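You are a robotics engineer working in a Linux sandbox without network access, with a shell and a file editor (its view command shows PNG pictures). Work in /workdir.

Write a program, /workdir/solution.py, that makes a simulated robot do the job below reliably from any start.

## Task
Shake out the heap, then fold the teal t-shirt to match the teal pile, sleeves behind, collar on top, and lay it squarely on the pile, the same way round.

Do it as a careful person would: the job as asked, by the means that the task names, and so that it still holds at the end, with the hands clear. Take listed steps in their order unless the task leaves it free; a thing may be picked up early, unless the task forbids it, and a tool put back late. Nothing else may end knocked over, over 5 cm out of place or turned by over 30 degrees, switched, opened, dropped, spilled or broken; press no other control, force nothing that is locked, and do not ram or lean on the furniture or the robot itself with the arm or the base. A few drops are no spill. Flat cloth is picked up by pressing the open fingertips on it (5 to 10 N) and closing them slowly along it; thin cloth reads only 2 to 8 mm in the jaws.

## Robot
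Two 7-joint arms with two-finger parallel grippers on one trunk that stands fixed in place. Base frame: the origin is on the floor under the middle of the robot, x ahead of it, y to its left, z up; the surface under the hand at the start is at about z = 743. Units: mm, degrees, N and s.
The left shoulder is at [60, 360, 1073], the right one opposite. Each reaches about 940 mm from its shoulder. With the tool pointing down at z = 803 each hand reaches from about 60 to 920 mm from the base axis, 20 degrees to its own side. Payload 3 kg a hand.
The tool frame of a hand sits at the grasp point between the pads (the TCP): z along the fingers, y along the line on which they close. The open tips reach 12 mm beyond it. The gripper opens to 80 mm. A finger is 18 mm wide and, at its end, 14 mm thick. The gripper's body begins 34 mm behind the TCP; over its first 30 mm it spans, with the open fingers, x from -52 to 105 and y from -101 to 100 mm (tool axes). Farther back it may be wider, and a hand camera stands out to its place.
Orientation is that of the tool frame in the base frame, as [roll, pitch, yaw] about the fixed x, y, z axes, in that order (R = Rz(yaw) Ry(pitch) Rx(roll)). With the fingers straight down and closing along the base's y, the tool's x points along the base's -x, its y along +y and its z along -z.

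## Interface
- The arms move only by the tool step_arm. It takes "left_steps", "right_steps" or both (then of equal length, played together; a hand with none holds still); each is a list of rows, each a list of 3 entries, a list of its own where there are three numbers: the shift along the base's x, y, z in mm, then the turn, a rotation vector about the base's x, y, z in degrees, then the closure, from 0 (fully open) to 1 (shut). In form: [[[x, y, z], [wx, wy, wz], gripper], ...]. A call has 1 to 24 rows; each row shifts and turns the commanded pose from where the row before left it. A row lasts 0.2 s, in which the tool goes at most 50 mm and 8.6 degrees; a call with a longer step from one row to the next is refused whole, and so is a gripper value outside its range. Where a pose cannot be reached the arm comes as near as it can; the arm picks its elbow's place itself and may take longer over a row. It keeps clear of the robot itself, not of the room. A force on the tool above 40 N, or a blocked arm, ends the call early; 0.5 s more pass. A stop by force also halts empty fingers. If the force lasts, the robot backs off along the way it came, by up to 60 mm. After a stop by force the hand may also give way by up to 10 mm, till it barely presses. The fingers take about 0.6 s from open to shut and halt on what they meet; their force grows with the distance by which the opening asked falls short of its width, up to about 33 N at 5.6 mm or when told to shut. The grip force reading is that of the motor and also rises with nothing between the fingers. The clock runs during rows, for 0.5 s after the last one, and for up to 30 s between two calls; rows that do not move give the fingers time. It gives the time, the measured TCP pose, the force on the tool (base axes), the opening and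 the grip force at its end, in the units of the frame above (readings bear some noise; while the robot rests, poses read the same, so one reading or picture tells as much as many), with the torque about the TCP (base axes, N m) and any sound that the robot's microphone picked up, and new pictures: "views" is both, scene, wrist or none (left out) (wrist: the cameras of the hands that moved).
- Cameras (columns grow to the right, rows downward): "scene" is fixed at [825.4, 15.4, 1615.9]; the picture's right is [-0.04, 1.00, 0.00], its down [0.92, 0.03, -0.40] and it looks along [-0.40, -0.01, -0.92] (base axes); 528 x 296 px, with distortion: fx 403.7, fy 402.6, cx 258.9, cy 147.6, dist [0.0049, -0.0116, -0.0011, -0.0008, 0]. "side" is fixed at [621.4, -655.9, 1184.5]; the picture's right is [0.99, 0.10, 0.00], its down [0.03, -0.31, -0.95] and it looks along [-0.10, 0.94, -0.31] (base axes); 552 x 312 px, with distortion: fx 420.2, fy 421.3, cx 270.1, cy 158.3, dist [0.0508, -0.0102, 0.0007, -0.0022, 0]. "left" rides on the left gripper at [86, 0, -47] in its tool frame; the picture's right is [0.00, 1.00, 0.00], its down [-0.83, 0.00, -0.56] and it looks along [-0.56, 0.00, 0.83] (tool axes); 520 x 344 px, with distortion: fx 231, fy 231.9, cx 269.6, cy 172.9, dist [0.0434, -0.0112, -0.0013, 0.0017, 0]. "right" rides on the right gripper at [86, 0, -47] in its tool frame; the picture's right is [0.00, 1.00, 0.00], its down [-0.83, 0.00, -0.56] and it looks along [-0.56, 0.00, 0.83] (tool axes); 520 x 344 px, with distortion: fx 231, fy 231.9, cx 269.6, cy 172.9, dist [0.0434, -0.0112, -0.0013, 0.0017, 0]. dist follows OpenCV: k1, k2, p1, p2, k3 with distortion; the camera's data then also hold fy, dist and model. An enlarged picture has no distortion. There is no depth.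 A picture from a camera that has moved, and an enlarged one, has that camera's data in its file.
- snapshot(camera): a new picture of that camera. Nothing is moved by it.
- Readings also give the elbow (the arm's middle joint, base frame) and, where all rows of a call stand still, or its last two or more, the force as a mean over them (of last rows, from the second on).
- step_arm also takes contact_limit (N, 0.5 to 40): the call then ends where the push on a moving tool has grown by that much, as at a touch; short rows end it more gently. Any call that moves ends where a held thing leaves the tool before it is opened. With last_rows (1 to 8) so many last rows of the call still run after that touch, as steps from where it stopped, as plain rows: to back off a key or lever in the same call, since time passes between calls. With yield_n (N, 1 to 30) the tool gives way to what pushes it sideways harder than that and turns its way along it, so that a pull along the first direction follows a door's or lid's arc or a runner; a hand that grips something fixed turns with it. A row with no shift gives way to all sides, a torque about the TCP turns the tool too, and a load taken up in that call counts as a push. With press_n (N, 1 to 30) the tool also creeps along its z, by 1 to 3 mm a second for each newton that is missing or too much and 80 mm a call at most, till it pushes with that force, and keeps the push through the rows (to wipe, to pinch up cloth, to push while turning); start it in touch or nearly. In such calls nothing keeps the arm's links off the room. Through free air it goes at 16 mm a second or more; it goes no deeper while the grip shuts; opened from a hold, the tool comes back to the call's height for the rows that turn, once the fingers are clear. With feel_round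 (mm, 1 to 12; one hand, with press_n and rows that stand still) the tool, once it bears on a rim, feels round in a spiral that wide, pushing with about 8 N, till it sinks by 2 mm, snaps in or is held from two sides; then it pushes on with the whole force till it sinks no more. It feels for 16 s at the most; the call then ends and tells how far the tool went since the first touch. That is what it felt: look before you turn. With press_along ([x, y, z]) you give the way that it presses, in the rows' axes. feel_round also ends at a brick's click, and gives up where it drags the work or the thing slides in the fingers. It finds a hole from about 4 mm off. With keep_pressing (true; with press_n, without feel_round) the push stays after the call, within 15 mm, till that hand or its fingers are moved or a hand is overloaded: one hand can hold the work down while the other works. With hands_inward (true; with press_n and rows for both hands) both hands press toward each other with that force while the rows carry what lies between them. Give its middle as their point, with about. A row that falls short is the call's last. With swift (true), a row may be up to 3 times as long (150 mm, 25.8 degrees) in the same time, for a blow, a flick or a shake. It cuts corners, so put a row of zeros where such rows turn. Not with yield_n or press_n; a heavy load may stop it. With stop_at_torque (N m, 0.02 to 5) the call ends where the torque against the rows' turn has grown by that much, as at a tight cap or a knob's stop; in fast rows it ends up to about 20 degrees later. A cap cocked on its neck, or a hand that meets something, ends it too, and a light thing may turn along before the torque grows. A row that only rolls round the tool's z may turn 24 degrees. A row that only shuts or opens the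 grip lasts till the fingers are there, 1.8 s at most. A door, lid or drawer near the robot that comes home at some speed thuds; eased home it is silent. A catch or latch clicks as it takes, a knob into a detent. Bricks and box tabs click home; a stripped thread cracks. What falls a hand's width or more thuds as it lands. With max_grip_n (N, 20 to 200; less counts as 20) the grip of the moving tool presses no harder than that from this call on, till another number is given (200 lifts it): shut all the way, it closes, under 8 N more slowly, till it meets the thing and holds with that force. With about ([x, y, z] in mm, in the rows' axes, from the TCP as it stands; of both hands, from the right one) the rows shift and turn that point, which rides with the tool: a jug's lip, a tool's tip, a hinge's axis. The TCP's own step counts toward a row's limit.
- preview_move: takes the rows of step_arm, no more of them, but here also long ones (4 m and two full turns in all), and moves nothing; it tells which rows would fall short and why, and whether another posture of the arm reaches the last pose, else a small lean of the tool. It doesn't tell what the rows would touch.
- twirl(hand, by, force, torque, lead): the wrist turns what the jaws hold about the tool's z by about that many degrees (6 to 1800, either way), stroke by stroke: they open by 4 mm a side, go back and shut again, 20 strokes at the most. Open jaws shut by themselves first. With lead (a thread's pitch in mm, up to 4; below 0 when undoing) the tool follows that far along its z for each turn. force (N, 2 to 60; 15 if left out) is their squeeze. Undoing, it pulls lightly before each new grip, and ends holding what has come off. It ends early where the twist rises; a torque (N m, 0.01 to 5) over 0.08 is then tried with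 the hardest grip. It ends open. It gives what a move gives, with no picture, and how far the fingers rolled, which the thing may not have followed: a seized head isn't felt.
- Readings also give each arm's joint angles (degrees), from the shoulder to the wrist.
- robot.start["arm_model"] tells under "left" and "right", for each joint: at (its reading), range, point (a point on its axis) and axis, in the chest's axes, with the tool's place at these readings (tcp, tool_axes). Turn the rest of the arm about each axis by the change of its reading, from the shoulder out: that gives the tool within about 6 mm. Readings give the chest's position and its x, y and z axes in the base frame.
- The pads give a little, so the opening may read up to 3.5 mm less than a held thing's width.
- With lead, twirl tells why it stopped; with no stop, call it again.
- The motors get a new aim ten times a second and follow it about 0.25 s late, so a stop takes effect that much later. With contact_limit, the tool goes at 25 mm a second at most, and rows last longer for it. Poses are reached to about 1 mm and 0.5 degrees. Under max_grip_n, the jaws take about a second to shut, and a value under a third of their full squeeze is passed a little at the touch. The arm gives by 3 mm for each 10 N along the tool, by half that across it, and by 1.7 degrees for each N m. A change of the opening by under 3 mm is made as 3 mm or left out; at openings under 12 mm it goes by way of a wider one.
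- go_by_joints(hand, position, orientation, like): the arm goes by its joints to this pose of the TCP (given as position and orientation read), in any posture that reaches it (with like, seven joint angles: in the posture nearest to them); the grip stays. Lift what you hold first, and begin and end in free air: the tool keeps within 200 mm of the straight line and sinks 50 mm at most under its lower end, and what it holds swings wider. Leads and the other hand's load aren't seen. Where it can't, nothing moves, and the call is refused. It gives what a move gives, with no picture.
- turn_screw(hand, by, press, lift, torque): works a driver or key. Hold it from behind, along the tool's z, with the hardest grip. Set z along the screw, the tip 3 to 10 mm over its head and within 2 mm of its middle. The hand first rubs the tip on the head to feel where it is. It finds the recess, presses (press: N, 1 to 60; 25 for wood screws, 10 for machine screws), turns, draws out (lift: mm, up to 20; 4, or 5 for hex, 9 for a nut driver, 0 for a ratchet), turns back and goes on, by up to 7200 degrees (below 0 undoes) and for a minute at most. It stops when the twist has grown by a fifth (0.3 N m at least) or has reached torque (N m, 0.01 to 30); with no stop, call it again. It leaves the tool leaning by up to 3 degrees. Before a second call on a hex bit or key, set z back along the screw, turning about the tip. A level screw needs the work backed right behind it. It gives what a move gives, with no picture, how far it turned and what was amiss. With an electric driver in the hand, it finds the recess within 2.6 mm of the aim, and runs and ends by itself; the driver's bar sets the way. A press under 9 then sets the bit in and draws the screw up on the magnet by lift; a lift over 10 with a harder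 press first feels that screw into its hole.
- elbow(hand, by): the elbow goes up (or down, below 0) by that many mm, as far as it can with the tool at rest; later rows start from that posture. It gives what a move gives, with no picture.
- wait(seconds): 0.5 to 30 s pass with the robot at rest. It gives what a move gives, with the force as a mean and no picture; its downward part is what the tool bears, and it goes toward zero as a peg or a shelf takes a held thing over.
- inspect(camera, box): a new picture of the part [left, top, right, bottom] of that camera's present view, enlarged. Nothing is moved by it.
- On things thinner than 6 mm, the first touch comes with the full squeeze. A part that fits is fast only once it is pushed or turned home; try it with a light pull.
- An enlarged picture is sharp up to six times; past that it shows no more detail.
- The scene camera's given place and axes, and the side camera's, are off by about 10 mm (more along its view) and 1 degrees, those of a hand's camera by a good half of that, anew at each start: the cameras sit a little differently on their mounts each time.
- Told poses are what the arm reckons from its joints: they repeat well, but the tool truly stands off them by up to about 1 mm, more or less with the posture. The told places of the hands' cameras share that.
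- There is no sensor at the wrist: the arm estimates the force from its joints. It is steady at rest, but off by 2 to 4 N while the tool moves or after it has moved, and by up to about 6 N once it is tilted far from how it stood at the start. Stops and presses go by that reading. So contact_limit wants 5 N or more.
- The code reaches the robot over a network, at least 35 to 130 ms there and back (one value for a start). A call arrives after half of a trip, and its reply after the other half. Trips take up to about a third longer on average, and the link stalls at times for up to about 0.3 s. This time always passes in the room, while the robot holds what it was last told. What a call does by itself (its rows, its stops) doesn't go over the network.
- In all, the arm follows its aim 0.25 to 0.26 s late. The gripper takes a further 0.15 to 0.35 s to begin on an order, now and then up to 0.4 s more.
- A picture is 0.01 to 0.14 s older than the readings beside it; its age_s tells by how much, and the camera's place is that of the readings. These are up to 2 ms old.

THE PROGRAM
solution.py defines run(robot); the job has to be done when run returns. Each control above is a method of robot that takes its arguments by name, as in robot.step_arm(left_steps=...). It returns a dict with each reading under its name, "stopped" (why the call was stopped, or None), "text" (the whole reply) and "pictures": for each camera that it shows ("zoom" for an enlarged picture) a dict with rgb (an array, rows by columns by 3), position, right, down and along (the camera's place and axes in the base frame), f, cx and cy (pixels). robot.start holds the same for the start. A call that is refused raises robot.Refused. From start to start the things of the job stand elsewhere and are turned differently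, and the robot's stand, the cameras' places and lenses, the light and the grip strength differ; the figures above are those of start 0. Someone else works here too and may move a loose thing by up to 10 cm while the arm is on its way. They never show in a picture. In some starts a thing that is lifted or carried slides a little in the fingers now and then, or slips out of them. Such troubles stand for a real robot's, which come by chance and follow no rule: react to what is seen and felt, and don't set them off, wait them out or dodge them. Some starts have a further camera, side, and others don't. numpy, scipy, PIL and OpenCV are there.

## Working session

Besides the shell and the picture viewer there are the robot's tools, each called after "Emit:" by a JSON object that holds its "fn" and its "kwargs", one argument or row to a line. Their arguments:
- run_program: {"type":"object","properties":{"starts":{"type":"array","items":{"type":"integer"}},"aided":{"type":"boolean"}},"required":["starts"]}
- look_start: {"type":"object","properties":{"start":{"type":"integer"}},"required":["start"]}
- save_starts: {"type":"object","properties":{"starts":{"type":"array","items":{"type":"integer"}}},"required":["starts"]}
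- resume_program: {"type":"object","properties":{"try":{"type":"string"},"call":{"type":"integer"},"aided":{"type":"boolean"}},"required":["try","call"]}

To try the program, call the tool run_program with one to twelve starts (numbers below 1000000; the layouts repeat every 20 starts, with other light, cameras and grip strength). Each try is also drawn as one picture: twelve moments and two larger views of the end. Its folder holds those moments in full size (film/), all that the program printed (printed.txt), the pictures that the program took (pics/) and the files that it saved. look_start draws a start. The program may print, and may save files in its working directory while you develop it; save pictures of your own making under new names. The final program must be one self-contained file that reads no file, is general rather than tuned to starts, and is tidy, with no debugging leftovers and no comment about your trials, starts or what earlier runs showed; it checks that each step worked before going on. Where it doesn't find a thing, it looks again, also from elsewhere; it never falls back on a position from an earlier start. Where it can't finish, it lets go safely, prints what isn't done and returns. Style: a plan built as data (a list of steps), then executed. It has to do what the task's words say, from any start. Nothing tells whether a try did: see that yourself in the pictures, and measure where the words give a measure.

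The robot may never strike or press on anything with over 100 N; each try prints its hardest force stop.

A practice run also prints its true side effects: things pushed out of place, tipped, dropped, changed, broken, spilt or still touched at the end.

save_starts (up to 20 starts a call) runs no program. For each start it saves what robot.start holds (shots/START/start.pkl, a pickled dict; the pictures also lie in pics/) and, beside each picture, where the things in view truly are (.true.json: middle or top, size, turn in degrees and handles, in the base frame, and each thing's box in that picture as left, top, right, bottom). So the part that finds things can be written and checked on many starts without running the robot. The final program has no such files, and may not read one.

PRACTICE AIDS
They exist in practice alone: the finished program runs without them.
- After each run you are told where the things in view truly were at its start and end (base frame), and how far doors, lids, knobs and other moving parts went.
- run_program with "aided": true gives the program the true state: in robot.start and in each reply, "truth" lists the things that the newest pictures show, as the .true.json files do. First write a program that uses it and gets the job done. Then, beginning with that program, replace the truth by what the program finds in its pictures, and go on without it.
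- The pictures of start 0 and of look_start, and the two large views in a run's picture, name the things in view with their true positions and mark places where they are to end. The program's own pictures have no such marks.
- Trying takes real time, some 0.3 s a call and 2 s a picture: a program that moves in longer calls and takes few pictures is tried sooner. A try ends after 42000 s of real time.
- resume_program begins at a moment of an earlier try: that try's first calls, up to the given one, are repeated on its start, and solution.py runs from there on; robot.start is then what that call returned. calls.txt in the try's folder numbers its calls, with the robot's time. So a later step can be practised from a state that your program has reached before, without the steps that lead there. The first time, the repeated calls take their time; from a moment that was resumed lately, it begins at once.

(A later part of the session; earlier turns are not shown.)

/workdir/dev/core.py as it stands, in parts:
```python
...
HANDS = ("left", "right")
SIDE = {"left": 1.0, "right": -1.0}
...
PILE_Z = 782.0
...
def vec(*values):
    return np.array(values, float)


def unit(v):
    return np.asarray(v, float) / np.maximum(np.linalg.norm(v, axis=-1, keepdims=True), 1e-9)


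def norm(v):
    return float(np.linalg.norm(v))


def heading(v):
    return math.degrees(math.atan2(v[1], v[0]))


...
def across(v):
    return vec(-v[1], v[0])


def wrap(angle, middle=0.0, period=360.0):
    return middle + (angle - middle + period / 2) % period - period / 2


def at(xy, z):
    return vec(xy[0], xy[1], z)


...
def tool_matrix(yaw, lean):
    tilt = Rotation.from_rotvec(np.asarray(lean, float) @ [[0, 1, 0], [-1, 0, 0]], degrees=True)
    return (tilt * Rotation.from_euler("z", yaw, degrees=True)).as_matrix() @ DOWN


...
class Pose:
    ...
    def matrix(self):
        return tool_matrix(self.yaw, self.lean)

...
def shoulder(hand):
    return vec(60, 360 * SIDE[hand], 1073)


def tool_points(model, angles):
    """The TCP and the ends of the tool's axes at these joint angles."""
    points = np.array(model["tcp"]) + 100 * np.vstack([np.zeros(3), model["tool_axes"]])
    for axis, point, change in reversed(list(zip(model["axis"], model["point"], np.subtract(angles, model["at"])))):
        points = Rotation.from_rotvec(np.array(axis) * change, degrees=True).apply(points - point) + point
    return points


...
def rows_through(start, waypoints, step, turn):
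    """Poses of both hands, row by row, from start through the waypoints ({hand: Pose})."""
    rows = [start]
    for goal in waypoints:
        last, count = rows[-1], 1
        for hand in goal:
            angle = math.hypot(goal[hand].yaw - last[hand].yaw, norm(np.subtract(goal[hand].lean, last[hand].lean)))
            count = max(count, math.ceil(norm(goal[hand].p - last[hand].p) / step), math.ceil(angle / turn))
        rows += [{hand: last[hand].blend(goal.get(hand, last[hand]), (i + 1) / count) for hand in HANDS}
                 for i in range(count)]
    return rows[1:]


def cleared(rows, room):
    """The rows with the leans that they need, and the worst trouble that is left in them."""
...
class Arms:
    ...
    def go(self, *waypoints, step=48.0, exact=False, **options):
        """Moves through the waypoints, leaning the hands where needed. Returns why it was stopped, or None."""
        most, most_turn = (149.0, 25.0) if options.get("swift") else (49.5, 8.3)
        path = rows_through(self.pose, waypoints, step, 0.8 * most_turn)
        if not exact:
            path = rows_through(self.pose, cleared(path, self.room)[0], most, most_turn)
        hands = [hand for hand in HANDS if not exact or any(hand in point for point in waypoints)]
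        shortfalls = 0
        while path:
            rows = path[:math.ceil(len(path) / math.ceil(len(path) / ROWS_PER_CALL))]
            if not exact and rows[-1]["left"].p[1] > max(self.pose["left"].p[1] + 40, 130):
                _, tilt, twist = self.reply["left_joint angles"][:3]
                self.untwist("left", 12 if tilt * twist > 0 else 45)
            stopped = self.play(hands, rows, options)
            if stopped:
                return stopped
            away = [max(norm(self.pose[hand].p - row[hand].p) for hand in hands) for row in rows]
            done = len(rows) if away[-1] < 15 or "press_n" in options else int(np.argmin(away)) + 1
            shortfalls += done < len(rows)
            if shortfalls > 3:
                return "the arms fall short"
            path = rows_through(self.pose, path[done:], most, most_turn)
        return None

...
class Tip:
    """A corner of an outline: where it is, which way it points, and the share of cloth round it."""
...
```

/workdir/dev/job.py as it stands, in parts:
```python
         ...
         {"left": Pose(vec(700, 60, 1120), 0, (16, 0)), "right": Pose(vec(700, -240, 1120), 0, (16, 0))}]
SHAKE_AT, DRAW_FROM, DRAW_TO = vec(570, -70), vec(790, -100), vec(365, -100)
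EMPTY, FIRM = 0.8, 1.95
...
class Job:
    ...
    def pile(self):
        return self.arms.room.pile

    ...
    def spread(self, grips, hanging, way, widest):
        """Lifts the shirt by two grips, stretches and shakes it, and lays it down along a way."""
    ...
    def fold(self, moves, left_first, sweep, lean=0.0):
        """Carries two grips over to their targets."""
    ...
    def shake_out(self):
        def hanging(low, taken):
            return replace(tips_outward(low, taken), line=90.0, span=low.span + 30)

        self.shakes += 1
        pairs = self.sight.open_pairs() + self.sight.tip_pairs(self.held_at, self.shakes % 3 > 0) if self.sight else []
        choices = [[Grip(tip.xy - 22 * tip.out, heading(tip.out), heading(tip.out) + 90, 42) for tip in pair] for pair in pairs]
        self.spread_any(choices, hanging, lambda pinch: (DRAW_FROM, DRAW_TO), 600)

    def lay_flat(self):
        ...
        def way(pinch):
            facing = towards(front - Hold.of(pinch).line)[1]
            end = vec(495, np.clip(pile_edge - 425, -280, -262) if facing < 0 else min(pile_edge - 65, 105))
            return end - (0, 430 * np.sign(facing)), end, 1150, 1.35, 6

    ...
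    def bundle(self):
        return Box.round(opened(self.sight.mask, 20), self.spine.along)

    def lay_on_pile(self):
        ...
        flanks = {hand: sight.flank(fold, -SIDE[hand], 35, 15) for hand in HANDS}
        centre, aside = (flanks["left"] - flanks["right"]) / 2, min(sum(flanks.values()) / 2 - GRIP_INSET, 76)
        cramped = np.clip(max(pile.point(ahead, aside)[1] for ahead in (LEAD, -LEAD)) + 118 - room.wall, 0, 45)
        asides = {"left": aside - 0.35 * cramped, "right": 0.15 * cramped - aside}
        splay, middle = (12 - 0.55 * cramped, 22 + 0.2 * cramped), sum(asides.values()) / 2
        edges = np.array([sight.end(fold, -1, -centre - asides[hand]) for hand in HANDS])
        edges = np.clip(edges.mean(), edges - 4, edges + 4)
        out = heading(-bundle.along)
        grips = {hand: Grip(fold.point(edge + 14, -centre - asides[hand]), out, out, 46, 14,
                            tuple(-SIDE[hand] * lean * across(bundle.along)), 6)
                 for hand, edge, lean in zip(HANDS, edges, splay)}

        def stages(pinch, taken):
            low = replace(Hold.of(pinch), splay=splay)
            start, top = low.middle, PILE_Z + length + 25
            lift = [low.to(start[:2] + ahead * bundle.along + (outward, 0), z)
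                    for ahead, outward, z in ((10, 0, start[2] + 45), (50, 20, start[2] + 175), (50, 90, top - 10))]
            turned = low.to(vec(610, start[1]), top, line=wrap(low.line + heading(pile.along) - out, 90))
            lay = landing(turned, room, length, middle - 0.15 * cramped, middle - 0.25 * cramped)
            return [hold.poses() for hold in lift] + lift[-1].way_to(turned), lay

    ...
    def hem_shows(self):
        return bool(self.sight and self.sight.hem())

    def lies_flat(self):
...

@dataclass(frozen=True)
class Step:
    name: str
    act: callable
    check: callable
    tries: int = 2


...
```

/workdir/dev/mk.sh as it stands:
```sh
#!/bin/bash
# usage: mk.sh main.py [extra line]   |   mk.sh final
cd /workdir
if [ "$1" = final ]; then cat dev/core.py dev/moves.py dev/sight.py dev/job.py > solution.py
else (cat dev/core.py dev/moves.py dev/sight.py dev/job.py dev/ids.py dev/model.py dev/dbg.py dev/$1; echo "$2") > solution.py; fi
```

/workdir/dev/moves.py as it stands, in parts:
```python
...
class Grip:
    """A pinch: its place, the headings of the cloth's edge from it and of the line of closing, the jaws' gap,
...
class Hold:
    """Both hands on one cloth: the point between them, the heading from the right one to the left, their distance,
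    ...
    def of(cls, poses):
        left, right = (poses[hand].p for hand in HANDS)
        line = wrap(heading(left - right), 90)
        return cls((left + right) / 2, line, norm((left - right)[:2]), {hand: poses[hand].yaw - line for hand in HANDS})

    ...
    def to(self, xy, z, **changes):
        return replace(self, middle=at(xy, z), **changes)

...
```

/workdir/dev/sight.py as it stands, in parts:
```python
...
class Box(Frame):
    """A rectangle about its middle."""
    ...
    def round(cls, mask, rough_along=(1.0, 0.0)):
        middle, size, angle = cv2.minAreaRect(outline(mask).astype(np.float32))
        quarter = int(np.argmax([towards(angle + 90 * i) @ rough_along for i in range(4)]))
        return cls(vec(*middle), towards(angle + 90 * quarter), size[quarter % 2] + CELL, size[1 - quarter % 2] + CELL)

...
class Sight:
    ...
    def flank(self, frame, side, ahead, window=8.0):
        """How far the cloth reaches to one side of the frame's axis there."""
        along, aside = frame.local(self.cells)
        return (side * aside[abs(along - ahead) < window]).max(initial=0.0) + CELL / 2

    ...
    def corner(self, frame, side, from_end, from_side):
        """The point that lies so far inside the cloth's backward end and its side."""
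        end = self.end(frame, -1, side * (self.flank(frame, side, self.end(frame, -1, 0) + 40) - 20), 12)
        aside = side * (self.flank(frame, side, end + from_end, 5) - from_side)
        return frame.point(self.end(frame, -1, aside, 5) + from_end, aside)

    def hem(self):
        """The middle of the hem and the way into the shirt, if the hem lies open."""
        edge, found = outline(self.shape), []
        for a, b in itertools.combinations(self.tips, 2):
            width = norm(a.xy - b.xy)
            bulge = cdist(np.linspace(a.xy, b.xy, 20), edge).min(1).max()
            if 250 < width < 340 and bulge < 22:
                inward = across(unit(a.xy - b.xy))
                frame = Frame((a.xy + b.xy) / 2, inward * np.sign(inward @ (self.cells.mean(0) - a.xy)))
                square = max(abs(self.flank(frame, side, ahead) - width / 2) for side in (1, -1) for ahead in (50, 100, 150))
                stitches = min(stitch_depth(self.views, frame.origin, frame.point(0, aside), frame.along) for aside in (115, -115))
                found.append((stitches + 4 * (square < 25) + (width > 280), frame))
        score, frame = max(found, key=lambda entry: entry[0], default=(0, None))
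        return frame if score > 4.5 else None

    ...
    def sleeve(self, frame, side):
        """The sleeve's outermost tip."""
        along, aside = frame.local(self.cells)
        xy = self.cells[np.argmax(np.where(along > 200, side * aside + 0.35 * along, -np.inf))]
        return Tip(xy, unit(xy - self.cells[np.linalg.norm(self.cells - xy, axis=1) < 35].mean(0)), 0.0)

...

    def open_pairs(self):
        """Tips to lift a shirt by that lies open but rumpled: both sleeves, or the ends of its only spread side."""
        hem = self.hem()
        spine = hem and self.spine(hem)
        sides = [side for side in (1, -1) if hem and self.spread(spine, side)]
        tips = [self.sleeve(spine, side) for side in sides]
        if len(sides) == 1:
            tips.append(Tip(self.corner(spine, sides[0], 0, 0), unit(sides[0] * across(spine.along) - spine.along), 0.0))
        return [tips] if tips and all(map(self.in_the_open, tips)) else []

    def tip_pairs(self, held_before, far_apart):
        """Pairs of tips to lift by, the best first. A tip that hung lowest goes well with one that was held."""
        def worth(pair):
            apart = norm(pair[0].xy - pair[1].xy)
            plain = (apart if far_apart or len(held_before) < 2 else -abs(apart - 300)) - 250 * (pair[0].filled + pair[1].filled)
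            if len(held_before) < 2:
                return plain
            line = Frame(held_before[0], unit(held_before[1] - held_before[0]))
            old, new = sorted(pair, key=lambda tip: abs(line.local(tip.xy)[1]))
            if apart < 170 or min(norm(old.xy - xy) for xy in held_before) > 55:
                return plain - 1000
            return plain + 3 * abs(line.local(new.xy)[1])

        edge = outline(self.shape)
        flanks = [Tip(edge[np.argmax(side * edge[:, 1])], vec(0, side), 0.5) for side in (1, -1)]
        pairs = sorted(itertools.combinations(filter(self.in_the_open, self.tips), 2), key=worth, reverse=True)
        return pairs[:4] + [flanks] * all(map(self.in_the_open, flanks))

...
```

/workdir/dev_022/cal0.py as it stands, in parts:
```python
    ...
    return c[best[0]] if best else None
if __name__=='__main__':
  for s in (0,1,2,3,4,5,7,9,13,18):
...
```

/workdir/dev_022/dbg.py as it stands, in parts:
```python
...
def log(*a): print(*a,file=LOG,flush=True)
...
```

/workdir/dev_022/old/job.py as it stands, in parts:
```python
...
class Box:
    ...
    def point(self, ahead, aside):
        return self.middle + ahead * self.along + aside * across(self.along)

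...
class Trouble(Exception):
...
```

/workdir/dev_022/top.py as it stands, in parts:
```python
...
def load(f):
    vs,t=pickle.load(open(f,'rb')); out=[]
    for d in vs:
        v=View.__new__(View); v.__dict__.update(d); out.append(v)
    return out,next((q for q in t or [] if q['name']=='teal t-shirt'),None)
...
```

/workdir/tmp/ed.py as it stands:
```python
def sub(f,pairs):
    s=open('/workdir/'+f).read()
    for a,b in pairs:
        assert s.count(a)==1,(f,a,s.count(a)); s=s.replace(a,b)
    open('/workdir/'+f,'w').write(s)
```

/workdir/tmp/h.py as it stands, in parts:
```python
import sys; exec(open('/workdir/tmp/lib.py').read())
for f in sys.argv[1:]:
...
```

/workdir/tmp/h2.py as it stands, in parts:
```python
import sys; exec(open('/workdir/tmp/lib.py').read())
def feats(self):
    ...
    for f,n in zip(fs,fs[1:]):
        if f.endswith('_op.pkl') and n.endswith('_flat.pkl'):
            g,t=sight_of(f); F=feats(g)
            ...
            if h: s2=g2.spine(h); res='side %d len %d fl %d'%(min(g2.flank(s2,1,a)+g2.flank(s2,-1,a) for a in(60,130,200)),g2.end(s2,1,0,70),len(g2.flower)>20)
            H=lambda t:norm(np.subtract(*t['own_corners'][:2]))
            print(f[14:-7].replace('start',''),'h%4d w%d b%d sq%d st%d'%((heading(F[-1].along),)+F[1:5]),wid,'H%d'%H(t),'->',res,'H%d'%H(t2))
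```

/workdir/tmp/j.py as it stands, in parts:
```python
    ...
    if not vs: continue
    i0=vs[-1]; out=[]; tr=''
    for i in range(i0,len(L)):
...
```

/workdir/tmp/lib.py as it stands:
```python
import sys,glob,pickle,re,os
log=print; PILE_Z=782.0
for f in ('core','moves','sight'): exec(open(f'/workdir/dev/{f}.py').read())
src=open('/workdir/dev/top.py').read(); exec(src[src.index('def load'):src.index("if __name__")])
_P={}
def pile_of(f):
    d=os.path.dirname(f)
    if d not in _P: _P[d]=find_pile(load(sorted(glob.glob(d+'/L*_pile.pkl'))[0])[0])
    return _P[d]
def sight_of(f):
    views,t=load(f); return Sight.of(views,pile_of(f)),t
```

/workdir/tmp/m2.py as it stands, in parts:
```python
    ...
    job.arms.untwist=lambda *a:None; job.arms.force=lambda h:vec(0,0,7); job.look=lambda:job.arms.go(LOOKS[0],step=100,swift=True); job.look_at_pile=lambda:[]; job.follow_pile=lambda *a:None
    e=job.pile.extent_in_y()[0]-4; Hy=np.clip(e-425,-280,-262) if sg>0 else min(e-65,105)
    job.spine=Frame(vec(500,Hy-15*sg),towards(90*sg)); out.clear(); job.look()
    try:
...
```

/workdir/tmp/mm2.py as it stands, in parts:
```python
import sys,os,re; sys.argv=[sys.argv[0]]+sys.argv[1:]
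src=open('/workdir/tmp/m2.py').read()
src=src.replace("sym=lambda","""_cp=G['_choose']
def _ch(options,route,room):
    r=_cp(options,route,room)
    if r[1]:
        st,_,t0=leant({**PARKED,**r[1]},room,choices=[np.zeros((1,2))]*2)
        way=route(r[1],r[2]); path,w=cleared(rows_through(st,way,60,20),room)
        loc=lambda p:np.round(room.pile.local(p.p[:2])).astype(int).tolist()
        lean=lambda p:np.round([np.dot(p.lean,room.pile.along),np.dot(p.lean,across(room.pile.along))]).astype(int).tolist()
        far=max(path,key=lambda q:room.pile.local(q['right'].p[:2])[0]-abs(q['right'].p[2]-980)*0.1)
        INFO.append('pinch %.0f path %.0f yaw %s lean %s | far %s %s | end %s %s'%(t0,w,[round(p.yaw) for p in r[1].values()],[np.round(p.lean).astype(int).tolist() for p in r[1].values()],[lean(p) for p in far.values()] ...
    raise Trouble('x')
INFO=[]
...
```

```bash
cd /workdir; cat > tmp/j4.py <<'E'
import sys,glob,re,pickle
s=pickle.load(open('/workdir/shots/1/start.pkl','rb')); print(s['arm_model']['right']['range'],s['arm_model']['left']['range'])
for d in sorted(sum((glob.glob(f'/workdir/runs/{r}_start*') for r in sys.argv[1].split(',')),[])):
    L=open(d+'/log.txt').read().split('\n'); tr=''; seen=None; step='survey'
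    for i,l in enumerate(L):
        if l.startswith('trouble'): tr=l
        if l.startswith('STEP'): step=l
        m=re.match(r'\[(\d+) .*?\] (\S+) n(\d+).*?\| l (\[.*?\]) F(\[.*?\]) o(\S+)/.*? E(\[.*?\]) \| r (\[.*?\]) F(\[.*?\]).*?E(\[.*?\]) ?(.*)',l)
        if m and 'nip' in m[2]:
            J=eval(L[i+1].strip()[2:])
            if (J[1][3]>=150 and 'press_n' in l and seen!=tr) or m[11].strip():
                seen=tr; print(d[-11:].replace('start',''),step[5:12],m[1],m[8],J[1],tr[tr.rfind('), (')+3:].replace('.0',''),'STOP' if m[11].strip() else '')
E
python3 tmp/j4.py 023,024,029
```

```text
[[-164.0, 164.0], [-99.0, 99.0], [-164.0, 164.0], [6.0, 174.0], [-164.0, 164.0], [-33.0, 179.0], [-209.0, 119.0]] [[-164.0, 164.0], [-99.0, 99.0], [-164.0, 164.0], [6.0, 174.0], [-164.0, 164.0], [-33.0, 179.0], [-209.0, 119.0]]
023_20 flat Tr 53 [354, -260, 757.0] [36, 17, -20, 164, -35, 3, -38] (89, [0, 8])] 
023_21 flat Tr 55 [359, -272, 755.8] [-99, -28, 140, 159, 72, 13, 60] (-89, [-0, 8])] 
023_21 end Fal 138 [663, 143, 835.4] [26, 53, 16, 81, 2, 29, -36] (69, [-7, -19])] STOP
023_21 end Fal 148 [671, 163, 787.8] [29, 62, 15, 72, 1, 29, -35] (69, [-7, -19])] STOP
023_21 end Fal 153 [671, 162, 788.6] [29, 62, 15, 72, 1, 29, -35] (69, [-7, -19])] STOP
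023_21 op Fals 173 [666, 138, 796.8] [25, 62, 20, 67, -10, 46, -50] (90, [-0, -12])] STOP
023_21 op Fals 181 [666, 146, 761.0] [26, 68, 19, 62, -11, 45, -50] (90, [-0, -12])] STOP
023_21 op Fals 186 [666, 146, 760.7] [26, 68, 19, 62, -11, 45, -50] (90, [-0, -12])] STOP
023_23 flat Tr 55 [341, -247, 756.9] [13, 16, 8, 159, -58, 24, -10] (87, [1, 20])] 
023_24 side1 T 68 [286, -163, 756.7] [18, 17, 20, 158, -47, 28, -1] (85, [2, 20])] 
023_26 flat Tr 56 [360, -257, 755.8] [-114, -22, 147, 164, 21, 5, 103] (-90, [-0, 12])] 
023_28 side1 T 68 [278, -193, 756.8] [21, 16, 16, 160, -47, 30, -1] (85, [2, 24])] 
023_28 half Fa 100 [402, -242, 760.6] [14, 18, 4, 153, -6, 21, 1] (22, [11, 5])] 
023_28 op Fals 137 [360, -282, 754.5] [11, 17, 4, 157, -36, 25, -8] (58, [11, 17])] 
023_28 op Fals 173 [363, -356, 755.0] [20, 17, -16, 159, -50, 23, -16] (70, [8, 23])] 
023_29 side1 T 69 [286, -170, 756.7] [26, 17, 14, 157, -44, 31, -3] (87, [1, 24])] 
023_34 flat Tr 55 [345, -254, 756.1] [46, 17, -25, 166, -21, 1, -47] (89, [0, 8])] 
023_34 op Fals 176 [378, -310, 756.9] [11, 17, 0, 155, -50, 28, -14] (73, [7, 23])] 
023_35 op True 35 [356, -345, 756.0] [-2, 16, 6, 158, -44, 29, -7] (54, [14, 19])] 
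023_35 flat Tr 73 [362, -270, 755.3] [-103, -27, 143, 159, 70, 10, 58] (-85, [-1, 8])] 
023_36 flat Tr 55 [347, -261, 756.2] [11, 16, 2, 161, -62, 14, -14] (88, [0, 12])] 
023_38 flat Tr 95 [342, -273, 757.0] [69, 21, -41, 163, -22, 16, -34] (84, [3, 24])] 
023_38 side1 F 110 [404, -286, 757.1] [12, 19, 1, 152, -12, 25, -6] (30, [14, 8])] 
023_38 op Fals 131 [359, -343, 757.0] [5, 16, -9, 161, -70, 10, -19] (85, [1, 12])] 
023_39 side1 T 69 [272, -183, 756.8] [24, 16, 16, 160, -45, 30, -1] (86, [2, 24])] 
024_40 op True 247 [352, -307, 758.9] [30, 16, -16, 159, 1, 25, -13] (25, [18, 9])] 
024_41 flat Tr 121 [357, -276, 758.5] [7, 16, 2, 160, -64, 14, -17] (90, [0, 12])] 
024_44 side1 T 135 [325, -187, 757.0] [10, 18, 22, 156, -53, 30, -6] (89, [0, 20])] 
024_46 flat Fa 184 [352, -266, 756.7] [15, 16, 2, 157, -19, 26, -3] (39, [15, 13])] 
024_48 op Fals 205 [347, -266, 757.0] [14, 16, 4, 158, -16, 26, -2] (36, [16, 12])] 
024_49 side1 T 135 [319, -196, 757.0] [10, 18, 22, 156, -52, 34, -4] (87, [1, 24])] 
024_54 flat Fa 223 [336, -260, 756.7] [10, 16, 8, 159, -15, 26, 3] (31, [17, 10])] 
024_54 op True 242 [314, -276, 756.8] [22, 14, -3, 164, 2, 22, -2] (19, [19, 6])] 
024_55 op Fals 35 [366, -295, 754.4] [-107, -27, 134, 166, -4, 2, 112] (-79, [-4, 20])] 
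024_55 op Fals 36 [367, -295, 754.5] [-107, -26, 135, 165, -4, 2, 112] (-79, [-4, 20])] STOP
024_55 op Fals 55 [350, -290, 755.0] [13, 16, -2, 159, 63, 26, 11] (-61, [12, -21])] 
024_55 op Fals 57 [349, -289, 754.9] [13, 16, -1, 159, 63, 26, 11] (-61, [12, -21])] STOP
024_55 op Fals 74 [378, -292, 758.8] [25, 18, -14, 155, 66, 31, 14] (-66, [10, -22])] 
024_55 op Fals 94 [346, -330, 758.1] [10, 15, -1, 159, -33, 28, -8] (50, [16, 18])] 
024_55 op True 131 [367, -231, 756.8] [37, 18, -12, 163, -4, 1, -64] (93, [-0, 4])] 
024_56 flat Fa 221 [347, -266, 756.3] [16, 16, 2, 158, -20, 26, -4] (42, [15, 13])] 
024_56 op Fals 240 [360, -309, 753.4] [9, 17, -8, 162, -58, 7, -18] (78, [2, 8])] 
024_58 op Fals 38 [541, -237, 758.3] [8, 29, 5, 132, 6, 25, 37] (-30, [7, -4])] STOP
024_58 side1 T 180 [284, -177, 756.5] [23, 16, 17, 158, -50, 31, -4] (92, [-1, 24])] 
029_60 side1 T 92 [337, -209, 758.7] [4, 18, 22, 156, -58, 29, -7] (90, [0, 20])] 
029_62 side1 T 85 [314, -176, 758.7] [18, 18, 19, 155, -49, 33, -5] (89, [1, 24])] 
029_63 op Fals 53 [337, -224, 754.2] [21, 17, 5, 157, -36, 26, -7] (68, [8, 19])] 
029_63 op Fals 54 [339, -226, 754.4] [20, 17, 5, 157, -36, 25, -7] (68, [8, 19])] STOP
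029_63 flat Tr 128 [366, -289, 755.9] [8, 16, -1, 159, -64, 13, -18] (89, [0, 12])] 
029_65 op Fals 36 [366, -227, 754.3] [-104, -25, 141, 162, 3, 3, 105] (-70, [-6, 15])] 
029_65 side1 T 108 [328, -216, 758.9] [7, 17, 22, 157, -56, 33, -6] (89, [0, 24])] 
029_69 flat Tr 95 [349, -259, 756.5] [8, 16, 5, 160, -62, 15, -14] (88, [0, 12])] 
029_72 op Fals 34 [343, -213, 758.1] [26, 17, 0, 156, 26, 26, 10] (-9, [20, -3])] 
029_72 flat Fa 72 [344, -261, 757.1] [19, 16, 0, 158, -6, 26, -1] (26, [18, 9])] 
029_72 op Fals 90 [361, -294, 755.2] [22, 17, -6, 157, -47, 26, -15] (77, [6, 23])] STOP
029_72 flat Tr 150 [364, -280, 756.8] [-119, -21, 147, 165, 12, 3, 105] (-88, [-0, 12])] 
029_73 side1 T 130 [274, -162, 757.1] [13, 18, 28, 157, -51, 35, 1] (90, [0, 24])] 
029_74 flat Tr 53 [349, -266, 757.6] [-9, 17, 22, 159, -67, 24, -8] (86, [1, 16])] 
029_75 op Fals 36 [368, -238, 756.1] [16, 18, 4, 155, 73, 24, 17] (-69, [9, -22])] 
029_75 op Fals 133 [328, -299, 756.3] [28, 14, -12, 163, -4, 22, -10] (31, [17, 10])] 
029_77 op Fals 36 [368, -227, 756.8] [-109, -23, 146, 161, 19, 6, 100] (-80, [-2, 12])] 
029_77 op Fals 38 [368, -228, 753.9] [-109, -24, 147, 161, 24, 5, 96] (-80, [-2, 12])] STOP
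029_77 op True 57 [351, -273, 755.7] [9, 16, 4, 160, -66, 18, -12] (90, [-0, 16])] 
029_77 flat Fa 77 [348, -272, 756.1] [14, 16, 3, 158, -6, 26, -1] (22, [18, 8])] 
029_77 flat Tr 115 [361, -270, 755.9] [-106, -24, 140, 164, 16, 7, 108] (-90, [-0, 16])] 
029_78 side1 T 86 [305, -191, 758.8] [9, 18, 25, 157, -53, 34, -3] (89, [0, 24])] 
029_79 flat Tr 77 [339, -265, 755.4] [6, 16, 5, 161, -67, 14, -9] (87, [1, 12])] 
```

```bash
cd /workdir; cat > tmp/ik.py <<'E'
import sys; exec(open('/workdir/tmp/lib.py').read())
M=pickle.load(open('/workdir/shots/1/start.pkl','rb'))['arm_model']
def fk(h,q):
    m=M[h]; R=np.eye(3); t=np.zeros(3); ax=[]; pt=[]
    for a,p,c in zip(m['axis'],m['point'],np.subtract(q,m['at'])):
        a=np.array(a,float); p=np.array(p,float); ax.append(R@a); pt.append(R@p+t)
        r=Rotation.from_rotvec(a*c,degrees=True).as_matrix(); t=t+R@(p-r@p); R=R@r
    tcp=R@np.array(m['tcp'])+t; ax=np.array(ax); pt=np.array(pt)
    return tcp+[0,0,1073.1],R@np.array(m['tool_axes']).T,np.vstack([np.cross(ax,tcp-pt).T/1000,ax.T]),pt[3]+[0,0,1073.1]
def follow(h,q,poses,W=np.ones(7),bias=0,home=None):
    q=np.array(q,float); out=[]
    for p,R in poses:
        for it in range(3):
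            t,r,J,_=fk(h,q); e=np.r_[(p-t)/1000,Rotation.from_matrix(R@r.T).as_rotvec()]
            Jw=J*W; P=(W[:,None]*Jw.T)@np.linalg.inv(Jw@Jw.T+1e-5*np.eye(6))
            q+=np.degrees(P@e)
        if bias: q+=(np.eye(7)-P@J)@(home-q)*bias
        out.append(q.copy())
    return np.array(out)
if __name__=='__main__':
    for q0,z,q1 in [([20,-9,17,150,29,30,12],769,[96,48,-60,144,-59,-23,113]),([26,-11,12,153,8,26,20],765,[59,29,-28,142,-69,-5]),([12,-12,26,153,15,27,20],765,[34,26,-5,140,-85,6])]:
        t,R,_,E=fk('right',q0); print(t.round(),R[:,2].round(2),E.round())
        o=follow('right',q0,[(at(t,zz),R) for zz in np.linspace(t[2],z,40)]); print(o[[9,19,29,39]].round().astype(int).tolist(),q1)
E
python3 tmp/ik.py
```

```text
[423. -79. 960.] [ 0.04  0.28 -0.96] [  78. -328. 1398.]
[[21, -2, 17, 151, 32, 23, 8], [21, 6, 18, 150, 38, 15, 2], [19, 16, 22, 148, 45, 7, -6], [14, 27, 27, 144, 50, -1, -13]] [96, 48, -60, 144, -59, -23, 113]
[418. -86. 961.] [ 0.15  0.14 -0.98] [  69. -336. 1399.]
[[26, -4, 12, 154, 7, 18, 21], [25, 5, 12, 154, 2, 9, 24], [29, 15, 7, 153, -3, 0, 27], [33, 25, 3, 150, -3, -7, 28]] [59, 29, -28, 142, -69, -5]
[419. -92. 960.] [ 0.14  0.14 -0.98] [  59. -323. 1398.]
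[[11, -4, 27, 154, 11, 18, 22], [10, 5, 25, 155, -1, 9, 31], [21, 15, 12, 153, -15, 1, 42], [30, 25, 2, 150, -17, -7, 43]] [34, 26, -5, 140, -85, 6]
```

```bash
cd /workdir; cat > tmp/ik2.py <<'E'
__name__='x'; exec(open('/workdir/tmp/ik.py').read())
from scipy.spatial.transform import Slerp
for q0,lean,yaw,q1 in [([20,-9,17,150,29,30,12],-27,0,[96,48,-60,144,-59,-23,113]),([26,-11,12,153,8,26,20],-16,2,[59,29,-28,142,-69,-5]),([12,-12,26,153,15,27,20],-16,0,[34,26,-5,140,-85,6])]:
    t,R,_,E=fk('right',q0); S=Slerp([0,1],Rotation.from_matrix([R,tool_matrix(yaw,(lean,0))]))
    o=follow('right',q0,[(at(t,t[2]+(767-t[2])*u),S(min(1,u*1.1)).as_matrix()) for u in np.linspace(0,1,40)]); print(o[[9,19,29,39]].round().astype(int).tolist(),q1)
E
python3 tmp/ik2.py; grep -l VAR runs/023_start*/log.txt | wc -l; sed -i 's/if l.startswith(.VAR.)\]/if l.startswith(("VAR","STEP half True"))]/; s/i0=vs\[-1\];/i0=vs[-1]+1;/' tmp/j.py; python3 tmp/j.py 023 1 | grep -A1 ',-[89][0-9])'
```

```text
[[19, -3, 21, 154, 19, 15, 21], [27, 7, 5, 153, -39, 4, 70], [46, 17, -15, 143, -92, 5, 123], [47, 26, -12, 137, -110, 11, 146]] [96, 48, -60, 144, -59, -23, 113]
[[23, -4, 15, 155, -2, 17, 30], [22, 5, 12, 153, -29, 10, 56], [33, 15, -2, 148, -58, 7, 85], [43, 25, -13, 141, -78, 3, 108]] [59, 29, -28, 142, -69, -5]
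[[8, -5, 30, 155, 4, 17, 31], [6, 6, 26, 153, -33, 10, 61], [18, 15, 11, 147, -66, 9, 92], [24, 25, 5, 141, -86, 10, 114]] [34, 26, -5, 140, -85, 6]
10
023_20 5[([570,-106],-90),([423,-106],-90)][(-180,[24,-0]),(0,[-10,0])] 
      pi[1,-9,20,134,5,58] pi[10,-14,27,155,15,25] wa[28,25,-1] la[-8,-22,41] la[-3,12,16] la[38,61,14] la[33,57,18]
023_21 0[([573,-81],-88),([427,-86],-88)][(-178,[24,1]),(2,[-10,-0])] 
      pi[23,-10,14,153,7,24] wa[40,26,-8,143,-43,2] la[72,-10,-29] la[111,-42,-86] la[165,-70,-94] la[164,-69,-94]
023_23 0.5[([547,-85],-91),([419,-83],-91)][(-181,[12,-0]),(-1,[-20,0])] 
      pi[19,-10,18,152,28,28] wa[78,38,-46,140,-75,-13] la[2,27,29] la[-80,19,117] la[-68,26,95] la[10,56,55] la[12,65,51]
--
023_26 0[([543,-73],-90),([425,-73],-90)][(-180,[16,-0]),(0,[-20,0])] 
      pi[30,-8,8,150,25,27] wa[75,34,-38,145,-39,-11] la[-24,-16,65] la[-22,2,44] la[17,52,39] la[25,55,31]
--
023_34 0[([520,-79],-90),([413,-79],-90)][(-180,[24,-0]),(0,[-15,0])] 
      pi[19,-11,20,152,12,28] wa[47,27,-15,141,-72,1] la[73,-1,-13] la[110,-43,-83] la[64,58,-43] la[64,58,-43]
023_35 7[([528,-72],-85),([414,-82],-85)][(-175,[16,1]),(5,[-15,-1])] 
      pi[26,-11,13,153,12,27] wa[59,29,-27,144,-56,-6] la[-20,-31,62] la[-28,11,50] la[33,63,22] la[23,63,35]
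023_36 0[([546,-76],-91),([432,-74],-91)][(-181,[16,-0]),(-1,[-20,0])] 
      pi[15,-8,22,149,28,28] wa[70,33,-37,140,-65,-7] la[-20,-22,59] la[-24,1,46] la[18,52,40] la[26,56,32]
```

```bash
cd /workdir; python3 - <<'E'
import sys; sys.path.insert(0,'tmp')
from ed import sub
sub('dev/core.py',[("""            angle = math.hypot(goal[hand].yaw - last[hand].yaw, norm(np.subtract(goal[hand].lean, last[hand].lean)))
""","""            angle = math.hypot(goal[hand].yaw - last[hand].yaw, norm(np.subtract(goal[hand].lean, last[hand].lean)))
            angle *= 1 + max(norm(goal[hand].lean), norm(last[hand].lean)) / 220
"""),("+ 40, 130):","+ 40, 70):"),("step, 0.8 * most_turn)","step, 0.88 * most_turn)")])
sub('dev/job.py',[("vec(790, -100), vec(365, -100)","vec(805, -100), vec(385, -100)"),
("""            end = vec(495, np.clip(pile_edge - 425, -280, -262) if facing < 0 else min(pile_edge - 65, 105))
""","""            spare = np.clip(pile_edge - 155, 0, 90)
            end = vec(495 + 0.7 * spare, spare - 280) if facing < 0 else vec(495, min(pile_edge - 65, 105))
"""),
("""        grips = {hand: Grip(fold.point(edge + 14, -centre - asides[hand]), out, out, 46, 14,
                            tuple(-SIDE[hand] * lean * across(bundle.along)), 6)
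                 for hand, edge, lean in zip(HANDS, edges, splay)}
""","""        places = {hand: fold.point(edge + 14, -centre - asides[hand]) for hand, edge in zip(HANDS, edges)}
        tight = max(splay[1] - np.interp(norm(places["right"] - shoulder("right")[:2]), (440, 560), (6, 34)), 0)
        first_splay = (splay[0] + 0.5 * tight, splay[1] - tight)
        grips = {hand: Grip(places[hand], out, out, 46, 14, tuple(-SIDE[hand] * lean * across(bundle.along)), 6)
                 for hand, lean in zip(HANDS, first_splay)}
"""),
("""            low = replace(Hold.of(pinch), splay=splay)
            start, top = low.middle, PILE_Z + length + 25
            lift = [low.to(start[:2] + ahead * bundle.along + (outward, 0), z)
                    for ahead, outward, z in ((10, 0, start[2] + 45), (50, 20, start[2] + 175), (50, 90, top - 10))]
            turned = low.to(vec(610, start[1]), top, line=wrap(low.line + heading(pile.along) - out, 90))
""","""            low = replace(Hold.of(pinch), splay=first_splay)
            start, top, leftward = low.middle, PILE_Z + length + 25, max(bundle.along[1], 0)
            lift = [low.to(start[:2] + ahead * bundle.along + (outward * (610 - start[0]), 0), z) for ahead, outward, z in
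                    ((10, 0, start[2] + 45), (50 + 20 * leftward, 0.25, start[2] + 175), (50 + 70 * leftward, 0.8, top - 10))]
            turned = low.to(vec(610, start[1] + 120 * leftward), top, splay=splay,
                            line=wrap(low.line + heading(pile.along) - out, 90))
""")])
sub('tmp/m2.py',[("Hy=np.clip(e-425,-280,-262) if sg>0 else min(e-65,105)","spare=np.clip(e-155,0,90); Hy=spare-280 if sg>0 else min(e-65,105)"),("vec(500,Hy-15*sg)","vec(497+0.7*spare*(sg>0),Hy-5*sg)")])
sub('tmp/mm2.py',[("        INFO.append('pinch","""        full=cleared(rows_through(st,way,25,8),room)[0]; mins=[]
        for h,sw in (('right',0),('right',-30),('left',0)):
            p=st[h]; bearing=heading(p.p-shoulder(h)); goal=np.vstack([p.p,p.p+100*p.matrix().T])-(0,0,1073.1)
            q=least_squares(lambda q:np.r_[(tool_points(IK['M'][h],q)-goal).ravel(),q[2]-sw],[-SIDE[h]*bearing,30,sw,130,-30,30,SIDE[h]*(p.yaw-bearing)+30]).x
            Q=IK['follow'](h,q,[(w[h].p,w[h].matrix()) for w in full]); mins.append('J2min %d J1 %d..%d J6 %d'%(Q[:,1].min(),Q[:,0].min(),Q[:,0].max(),q[5]))
        if 'j' in sys.argv[2]: INFO.append('t %.0f %.0f %s %s'%(t0,w,[np.round(p.lean).astype(int).tolist() for p in r[1].values()],' | '.join(mins))); raise Trouble('x')
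        INFO.append('pinch"""),("INFO=[]","INFO=[]; IK={'__name__':'x'}; exec(open('/workdir/tmp/ik.py').read(),IK)")])
E
bash dev/mk.sh d2.py; time python3 tmp/mm2.py 18,14,15,19,0,12,3,5 ej
```

```text
18 1 t 1 0 [[12,0],[-26,0]] J2min 17 J1 -26..18 J6 15 | J2min 24 J1 -32..15 J6 0 | J2min 8 J1 2..19 J6 53
18 -1 t 0 0 [[-20,0],[26,0]] J2min 7 J1 6..44 J6 62 | J2min 10 J1 27..66 J6 69 | J2min 10 J1 -34..61 J6 17
14 1 t 0 0 [[7,0],[-26,0]] J2min 24 J1 -40..13 J6 14 | J2min 8 J1 53..78 J6 0 | J2min 11 J1 -1..19 J6 46
14 -1 t 0 0 [[-20,0],[26,0]] J2min -2 J1 6..48 J6 62 | J2min -3 J1 28..68 J6 69 | J2min 18 J1 -45..61 J6 17
15 1 t 0 13 [[6,0],[-26,0]] J2min 23 J1 -40..22 J6 14 | J2min 6 J1 39..65 J6 0 | J2min 8 J1 0..18 J6 45
15 -1 t 5 13 [[-12,0],[27,0]] J2min 11 J1 9..50 J6 63 | J2min 17 J1 24..64 J6 70 | J2min 8 J1 -5..80 J6 17
19 1 t 0 0 [[13,0],[-22,0]] J2min 16 J1 -45..19 J6 11 | J2min 3 J1 38..61 J6 -1 | J2min 8 J1 10..29 J6 54
19 -1 t 0 0 [[-16,0],[26,0]] J2min 15 J1 9..48 J6 62 | J2min 20 J1 30..65 J6 69 | J2min 8 J1 -7..70 J6 17
0 1 t 0 9 [[19,0],[-20,0]] J2min 12 J1 -38..27 J6 10 | J2min 28 J1 -43..23 J6 -2 | J2min 8 J1 7..29 J6 65
0 -1 t 0 9 [[-15,0],[26,0]] J2min 15 J1 9..52 J6 63 | J2min 21 J1 34..67 J6 70 | J2min 8 J1 0..77 J6 17
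12 1 t 0 1 [[24,0],[-12,0]] J2min 0 J1 -21..26 J6 6 | J2min 3 J1 -46..19 J6 -3 | J2min 13 J1 10..28 J6 72
12 -1 t 0 1 [[-16,0],[26,0]] J2min -3 J1 9..49 J6 62 | J2min -6 J1 33..76 J6 69 | J2min 11 J1 -13..75 J6 18
3 1 t 0 0 [[22,0],[-15,0]] J2min 2 J1 -11..28 J6 7 | J2min 6 J1 -47..14 J6 -3 | J2min 8 J1 13..29 J6 69
3 -1 t 0 0 [[-15,0],[26,0]] J2min 1 J1 9..47 J6 63 | J2min 3 J1 34..76 J6 70 | J2min 8 J1 0..77 J6 17
5 1 t 0 0 [[21,0],[-17,0]] J2min 3 J1 -12..25 J6 8 | J2min 4 J1 50..97 J6 2 | J2min 9 J1 9..23 J6 68
5 -1 t 0 0 [[-15,0],[26,0]] J2min 4 J1 9..46 J6 63 | J2min 7 J1 34..70 J6 70 | J2min 9 J1 -1..77 J6 17
real	1m28.249s
user	1m10.006s
sys	0m16.850s
```

```bash
cd /workdir; python3 - <<'E'
import sys; sys.path.insert(0,'tmp')
from ed import sub
sub('dev/job.py',[("vec(610, start[1] + 120 * leftward)","vec(640, start[1] + 120 * leftward)"),
("        pairs = self.sight.open_pairs() + self.sight.tip_pairs(self.held_at, self.shakes % 3 > 0) if self.sight else []\n",
"""        sight, held = self.sight, self.held_at
        pairs = sight.sleeve_pairs(held) + sight.side_pairs() + sight.tip_pairs(held, self.shakes % 3 > 0) if sight else []
"""),
("""        return bool(self.sight and self.sight.hem())
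""","""        \"\"\"A rumpled hem will do where another shake by the sleeves is impossible or has not helped.\"\"\"
        hem = self.sight and self.sight.hem()
        return bool(hem and (hem.smooth or self.shakes % 4 == 0 or not self.sight.sleeve_pairs(self.held_at)))
""")])
s=open('dev/sight.py').read()
a=s.index("    def open_pairs"); b=s.index("    def tip_pairs")
s=s[:a]+'''    def sleeve_pairs(self, held_before):
        """Both sleeves of a shirt that lies open, if each stands out from the body or has just been held."""
        hem = self.hem()
        if not hem:
            return []
        spine = self.spine(hem)
        tips = [self.sleeve(spine, side) for side in (1, -1)]
        sure = [self.flank(spine, side, 310, 80) > self.flank(spine, side, 150) + 20
                or any(norm(tip.xy - xy) < 60 for xy in held_before) for side, tip in zip((1, -1), tips)]
        return [tips] * (all(sure) and norm(tips[0].xy - tips[1].xy) > 320 and all(map(self.in_the_open, tips)))

    def side_pairs(self):
        """The sleeve and the hem's corner of each side that lies spread out."""
        hem = self.hem()
        spine = hem and self.spine(hem)
        pairs = [[self.sleeve(spine, side), Tip(self.corner(spine, side, 0, 0), unit(side * across(spine.along) - spine.along), 0.0)]
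                 for side in (1, -1) if hem and self.spread(spine, side)]
        return [pair for pair in pairs if all(map(self.in_the_open, pair))]

'''+s[b:]
open('dev/sight.py','w').write(s)
sub('dev/sight.py',[("250 < width < 340 and bulge < 22","250 < width < 326 and bulge < 26"),
("                found.append((stitches + 4 * (square < 25) + (width > 280), frame))\n        score, frame =","                smooth = stitches > 4 and square < 24 and width > 285\n                found.append((stitches + 4 * (square < 25) + (width > 280), Hem(frame.origin, frame.along, smooth)))\n        score, hem ="),
("        return frame if score > 4.5","        return hem if score > 4.5"),
("@dataclass(frozen=True)\nclass Box(Frame):","@dataclass(frozen=True)\nclass Hem(Frame):\n    smooth: bool\n\n\n@dataclass(frozen=True)\nclass Box(Frame):")])
E
cat > tmp/h3.py <<'E'
import sys; exec(open('/workdir/tmp/lib.py').read())
n=[0,0]
for d in sorted(sum((glob.glob(f'/workdir/runs/{r}_start*') for r in sys.argv[1].split(',')),[])):
    L=open(d+'/log.txt').read().split('\n'); held=[]; H={}
    for l in L:
        m=re.match(r'\[(\d+) .*?\] spread/let_go n3.*?\| l (\[.*?\]) .*?\| r (\[.*?\]) ',l)
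        if m: held=[np.array(eval(m[k]))[:2] for k in(2,3)]
        if l.startswith('LOOK'): H[int(l.split()[1])]=held
    for f in sorted(glob.glob(d+'/L*.pkl')):
        if not f.endswith(('_op.pkl','_flat.pkl')): continue
        g,t=sight_of(f); h=g.hem(); C=np.array(t['own_corners'])[:,:2]
        if not h: n[0]+=1; continue
        err=norm(h.origin-C[:2].mean(0))
        if h.smooth and err<30: n[1]+=1; continue
        p=g.sleeve_pairs(H[int(f.split('/')[-1][1:3])])
        print(f[14:-4].replace('start',''),'smooth' if h.smooth else '','hemerr %d H%d'%(err,norm(C[0]-C[1])),[int(min(norm(tp.xy-c) for c in C[2:])) for tp in p[0]] if p else None,len(g.side_pairs()))
print(n)
E
python3 tmp/h3.py 023,024,029
```

```text
023_20/L04_flat  hemerr 4 H316 [14, 37] 2
023_21/L04_flat  hemerr 2 H320 [16, 39] 2
023_23/L04_flat  hemerr 7 H315 [17, 11] 2
023_24/L04_flat  hemerr 3 H320 [14, 16] 2
023_26/L04_flat  hemerr 6 H313 [34, 8] 2
023_28/L04_flat  hemerr 11 H316 [11, 17] 2
023_34/L04_flat  hemerr 1 H320 [13, 38] 2
023_35/L03_op  hemerr 205 H244 None 0
023_35/L04_flat  hemerr 0 H287 [20, 18] 2
023_36/L04_flat  hemerr 4 H320 [49, 34] 2
023_38/L11_flat  hemerr 3 H305 [34, 33] 2
024_40/L04_flat  hemerr 1 H321 [52, 46] 2
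024_40/L05_flat  hemerr 2 H315 [32, 45] 2
024_40/L06_flat  hemerr 12 H321 [39, 46] 2
024_40/L07_flat  hemerr 9 H323 [32, 47] 2
024_40/L08_flat  hemerr 10 H315 [45, 50] 2
024_40/L09_flat  hemerr 17 H309 [47, 46] 2
024_40/L10_flat  hemerr 13 H308 [39, 47] 2
024_40/L11_flat  hemerr 10 H310 [36, 44] 2
024_40/L13_op  hemerr 20 H243 None 0
024_40/L14_flat  hemerr 14 H256 [65, 58] 2
024_41/L05_flat  hemerr 3 H317 [50, 29] 2
024_41/L06_flat  hemerr 4 H317 [52, 47] 2
024_41/L07_flat  hemerr 11 H314 [35, 49] 2
024_43/L04_flat  hemerr 4 H317 [51, 10] 2
024_43/L05_flat  hemerr 6 H317 [41, 42] 2
024_43/L06_flat  hemerr 3 H311 [43, 51] 2
024_43/L07_flat  hemerr 8 H298 [39, 65] 2
024_43/L08_flat  hemerr 8 H296 [38, 66] 2
024_43/L09_flat  hemerr 12 H293 None 1
024_43/L10_flat  hemerr 11 H291 [39, 62] 2
024_43/L11_flat  hemerr 11 H292 [35, 27] 2
024_43/L12_flat  hemerr 11 H286 [38, 51] 2
024_43/L14_flat  hemerr 27 H296 [34, 52] 2
024_44/L06_flat  hemerr 15 H291 [44, 49] 2
024_44/L07_flat  hemerr 2 H307 [43, 54] 2
024_46/L04_flat  hemerr 1 H316 [55, 47] 2
024_46/L05_flat  hemerr 2 H314 [52, 30] 2
024_46/L06_flat  hemerr 15 H317 [31, 44] 2
024_46/L07_flat  hemerr 17 H314 [26, 43] 2
024_46/L08_flat  hemerr 16 H304 [36, 47] 2
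024_46/L09_flat  hemerr 17 H302 [35, 41] 1
024_46/L12_op  hemerr 1 H272 None 0
024_46/L14_flat  hemerr 8 H255 None 1
024_48/L05_flat  hemerr 4 H298 [49, 12] 2
024_48/L06_flat  hemerr 1 H300 [49, 45] 2
024_48/L07_flat  hemerr 9 H295 [42, 35] 2
024_48/L08_flat  hemerr 9 H295 [42, 38] 2
024_48/L09_flat  hemerr 11 H291 [51, 49] 2
024_48/L12_op  hemerr 8 H272 None 0
024_49/L05_flat  hemerr 1 H310 [24, 28] 2
024_49/L06_flat  hemerr 2 H320 None 1
024_49/L07_flat  hemerr 2 H316 [33, 58] 2
024_54/L06_op  hemerr 9 H312 None 0
024_54/L07_flat  hemerr 1 H318 [38, 10] 2
024_54/L08_flat  hemerr 7 H319 [38, 11] 2
024_54/L09_flat  hemerr 14 H311 [45, 57] 2
024_54/L10_flat  hemerr 15 H313 [50, 61] 2
024_54/L11_flat  hemerr 10 H324 [37, 54] 2
024_54/L12_flat  hemerr 3 H309 [41, 74] 2
024_54/L13_op  hemerr 12 H296 None 0
024_54/L14_flat  hemerr 10 H300 [16, 39] 2
024_55/L08_op  hemerr 42 H292 None 0
024_55/L09_flat  hemerr 15 H297 None 1
024_55/L10_flat  hemerr 15 H302 None 1
024_55/L11_flat  hemerr 24 H303 None 1
024_56/L04_flat  hemerr 3 H321 [51, 43] 2
024_56/L05_flat  hemerr 5 H319 [33, 45] 2
024_56/L06_flat  hemerr 7 H315 [31, 52] 2
024_56/L07_flat  hemerr 13 H310 [35, 54] 2
024_56/L08_flat  hemerr 7 H315 [28, 55] 2
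024_56/L09_flat  hemerr 13 H310 [31, 57] 2
024_56/L10_flat  hemerr 15 H306 [30, 56] 2
024_56/L11_flat  hemerr 8 H302 None 1
024_56/L14_op  hemerr 2 H303 None 1
024_58/L05_flat  hemerr 7 H302 [42, 49] 2
024_58/L06_flat  hemerr 8 H277 None 2
024_58/L08_flat  hemerr 13 H292 [44, 12] 2
024_58/L09_flat  hemerr 10 H298 [51, 12] 2
024_59/L06_flat  hemerr 12 H294 [49, 47] 2
024_59/L07_flat  hemerr 8 H295 [56, 48] 2
024_59/L08_flat  hemerr 14 H285 [54, 66] 2
024_59/L09_flat  hemerr 19 H283 [50, 56] 2
024_59/L10_flat  hemerr 29 H275 [38, 53] 2
024_59/L11_flat  hemerr 26 H271 [50, 60] 2
024_59/L12_flat  hemerr 17 H267 [15, 21] 2
024_59/L13_flat  hemerr 20 H255 [15, 47] 2
024_59/L14_flat  hemerr 10 H254 [58, 51] 2
029_60/L05_flat  hemerr 2 H317 [40, 51] 2
029_65/L04_op  hemerr 7 H252 [15, 19] 2
029_65/L06_flat  hemerr 5 H285 [36, 35] 2
029_69/L05_op  hemerr 5 H306 None 0
029_69/L06_flat  hemerr 2 H317 [41, 27] 2
029_72/L04_op  hemerr 7 H248 [10, 57] 2
029_72/L06_op  hemerr 5 H239 [197, 10] 0
029_74/L04_flat  hemerr 1 H317 [52, 12] 2
029_75/L04_op  hemerr 15 H236 [7, 30] 2
029_75/L05_flat  hemerr 9 H247 [55, 46] 0
029_75/L07_flat  hemerr 9 H247 None 0
029_75/L09_op  hemerr 22 H231 None 0
029_79/L05_flat  hemerr 7 H304 [51, 55] 2
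[48, 66]
```

```bash
cd /workdir; python3 tmp/h.py 023_start20/L04 023_start26/L04 029_start74/L04 029_start60/L05 024_start40/L04 029_start79/L05 | grep -v '^/' | awk '$(NF-3)<30 || 1' | cut -c1-100 | grep -E ' (29|30|31|32)[0-9] [0-9]+ [0-9]{1,2} \['
```

```text
    [ 346. -280.] [ 650. -284.] 304 6 12 [0.  4.5]
    [ 650. -284.] [700.  16.] 304 27 58 [0.  2.4]
    [ 342. -266.] [ 656. -288.] 315 12 8 [0.  3.2]
    [ 336. -288.] [ 646. -296.] 310 11 9 [0.8 0. ]
    [ 646. -296.] [702.  -4.] 297 25 99 [0.2 0.5]
    [658. 126.] [342. 110.] 316 6 9 [0.5 0. ]
    [ 334. -282.] [ 648. -280.] 314 4 10 [0.  3.4]
    [ 322. -274.] [ 636. -294.] 315 8 10 [ 4.  10.5]
```

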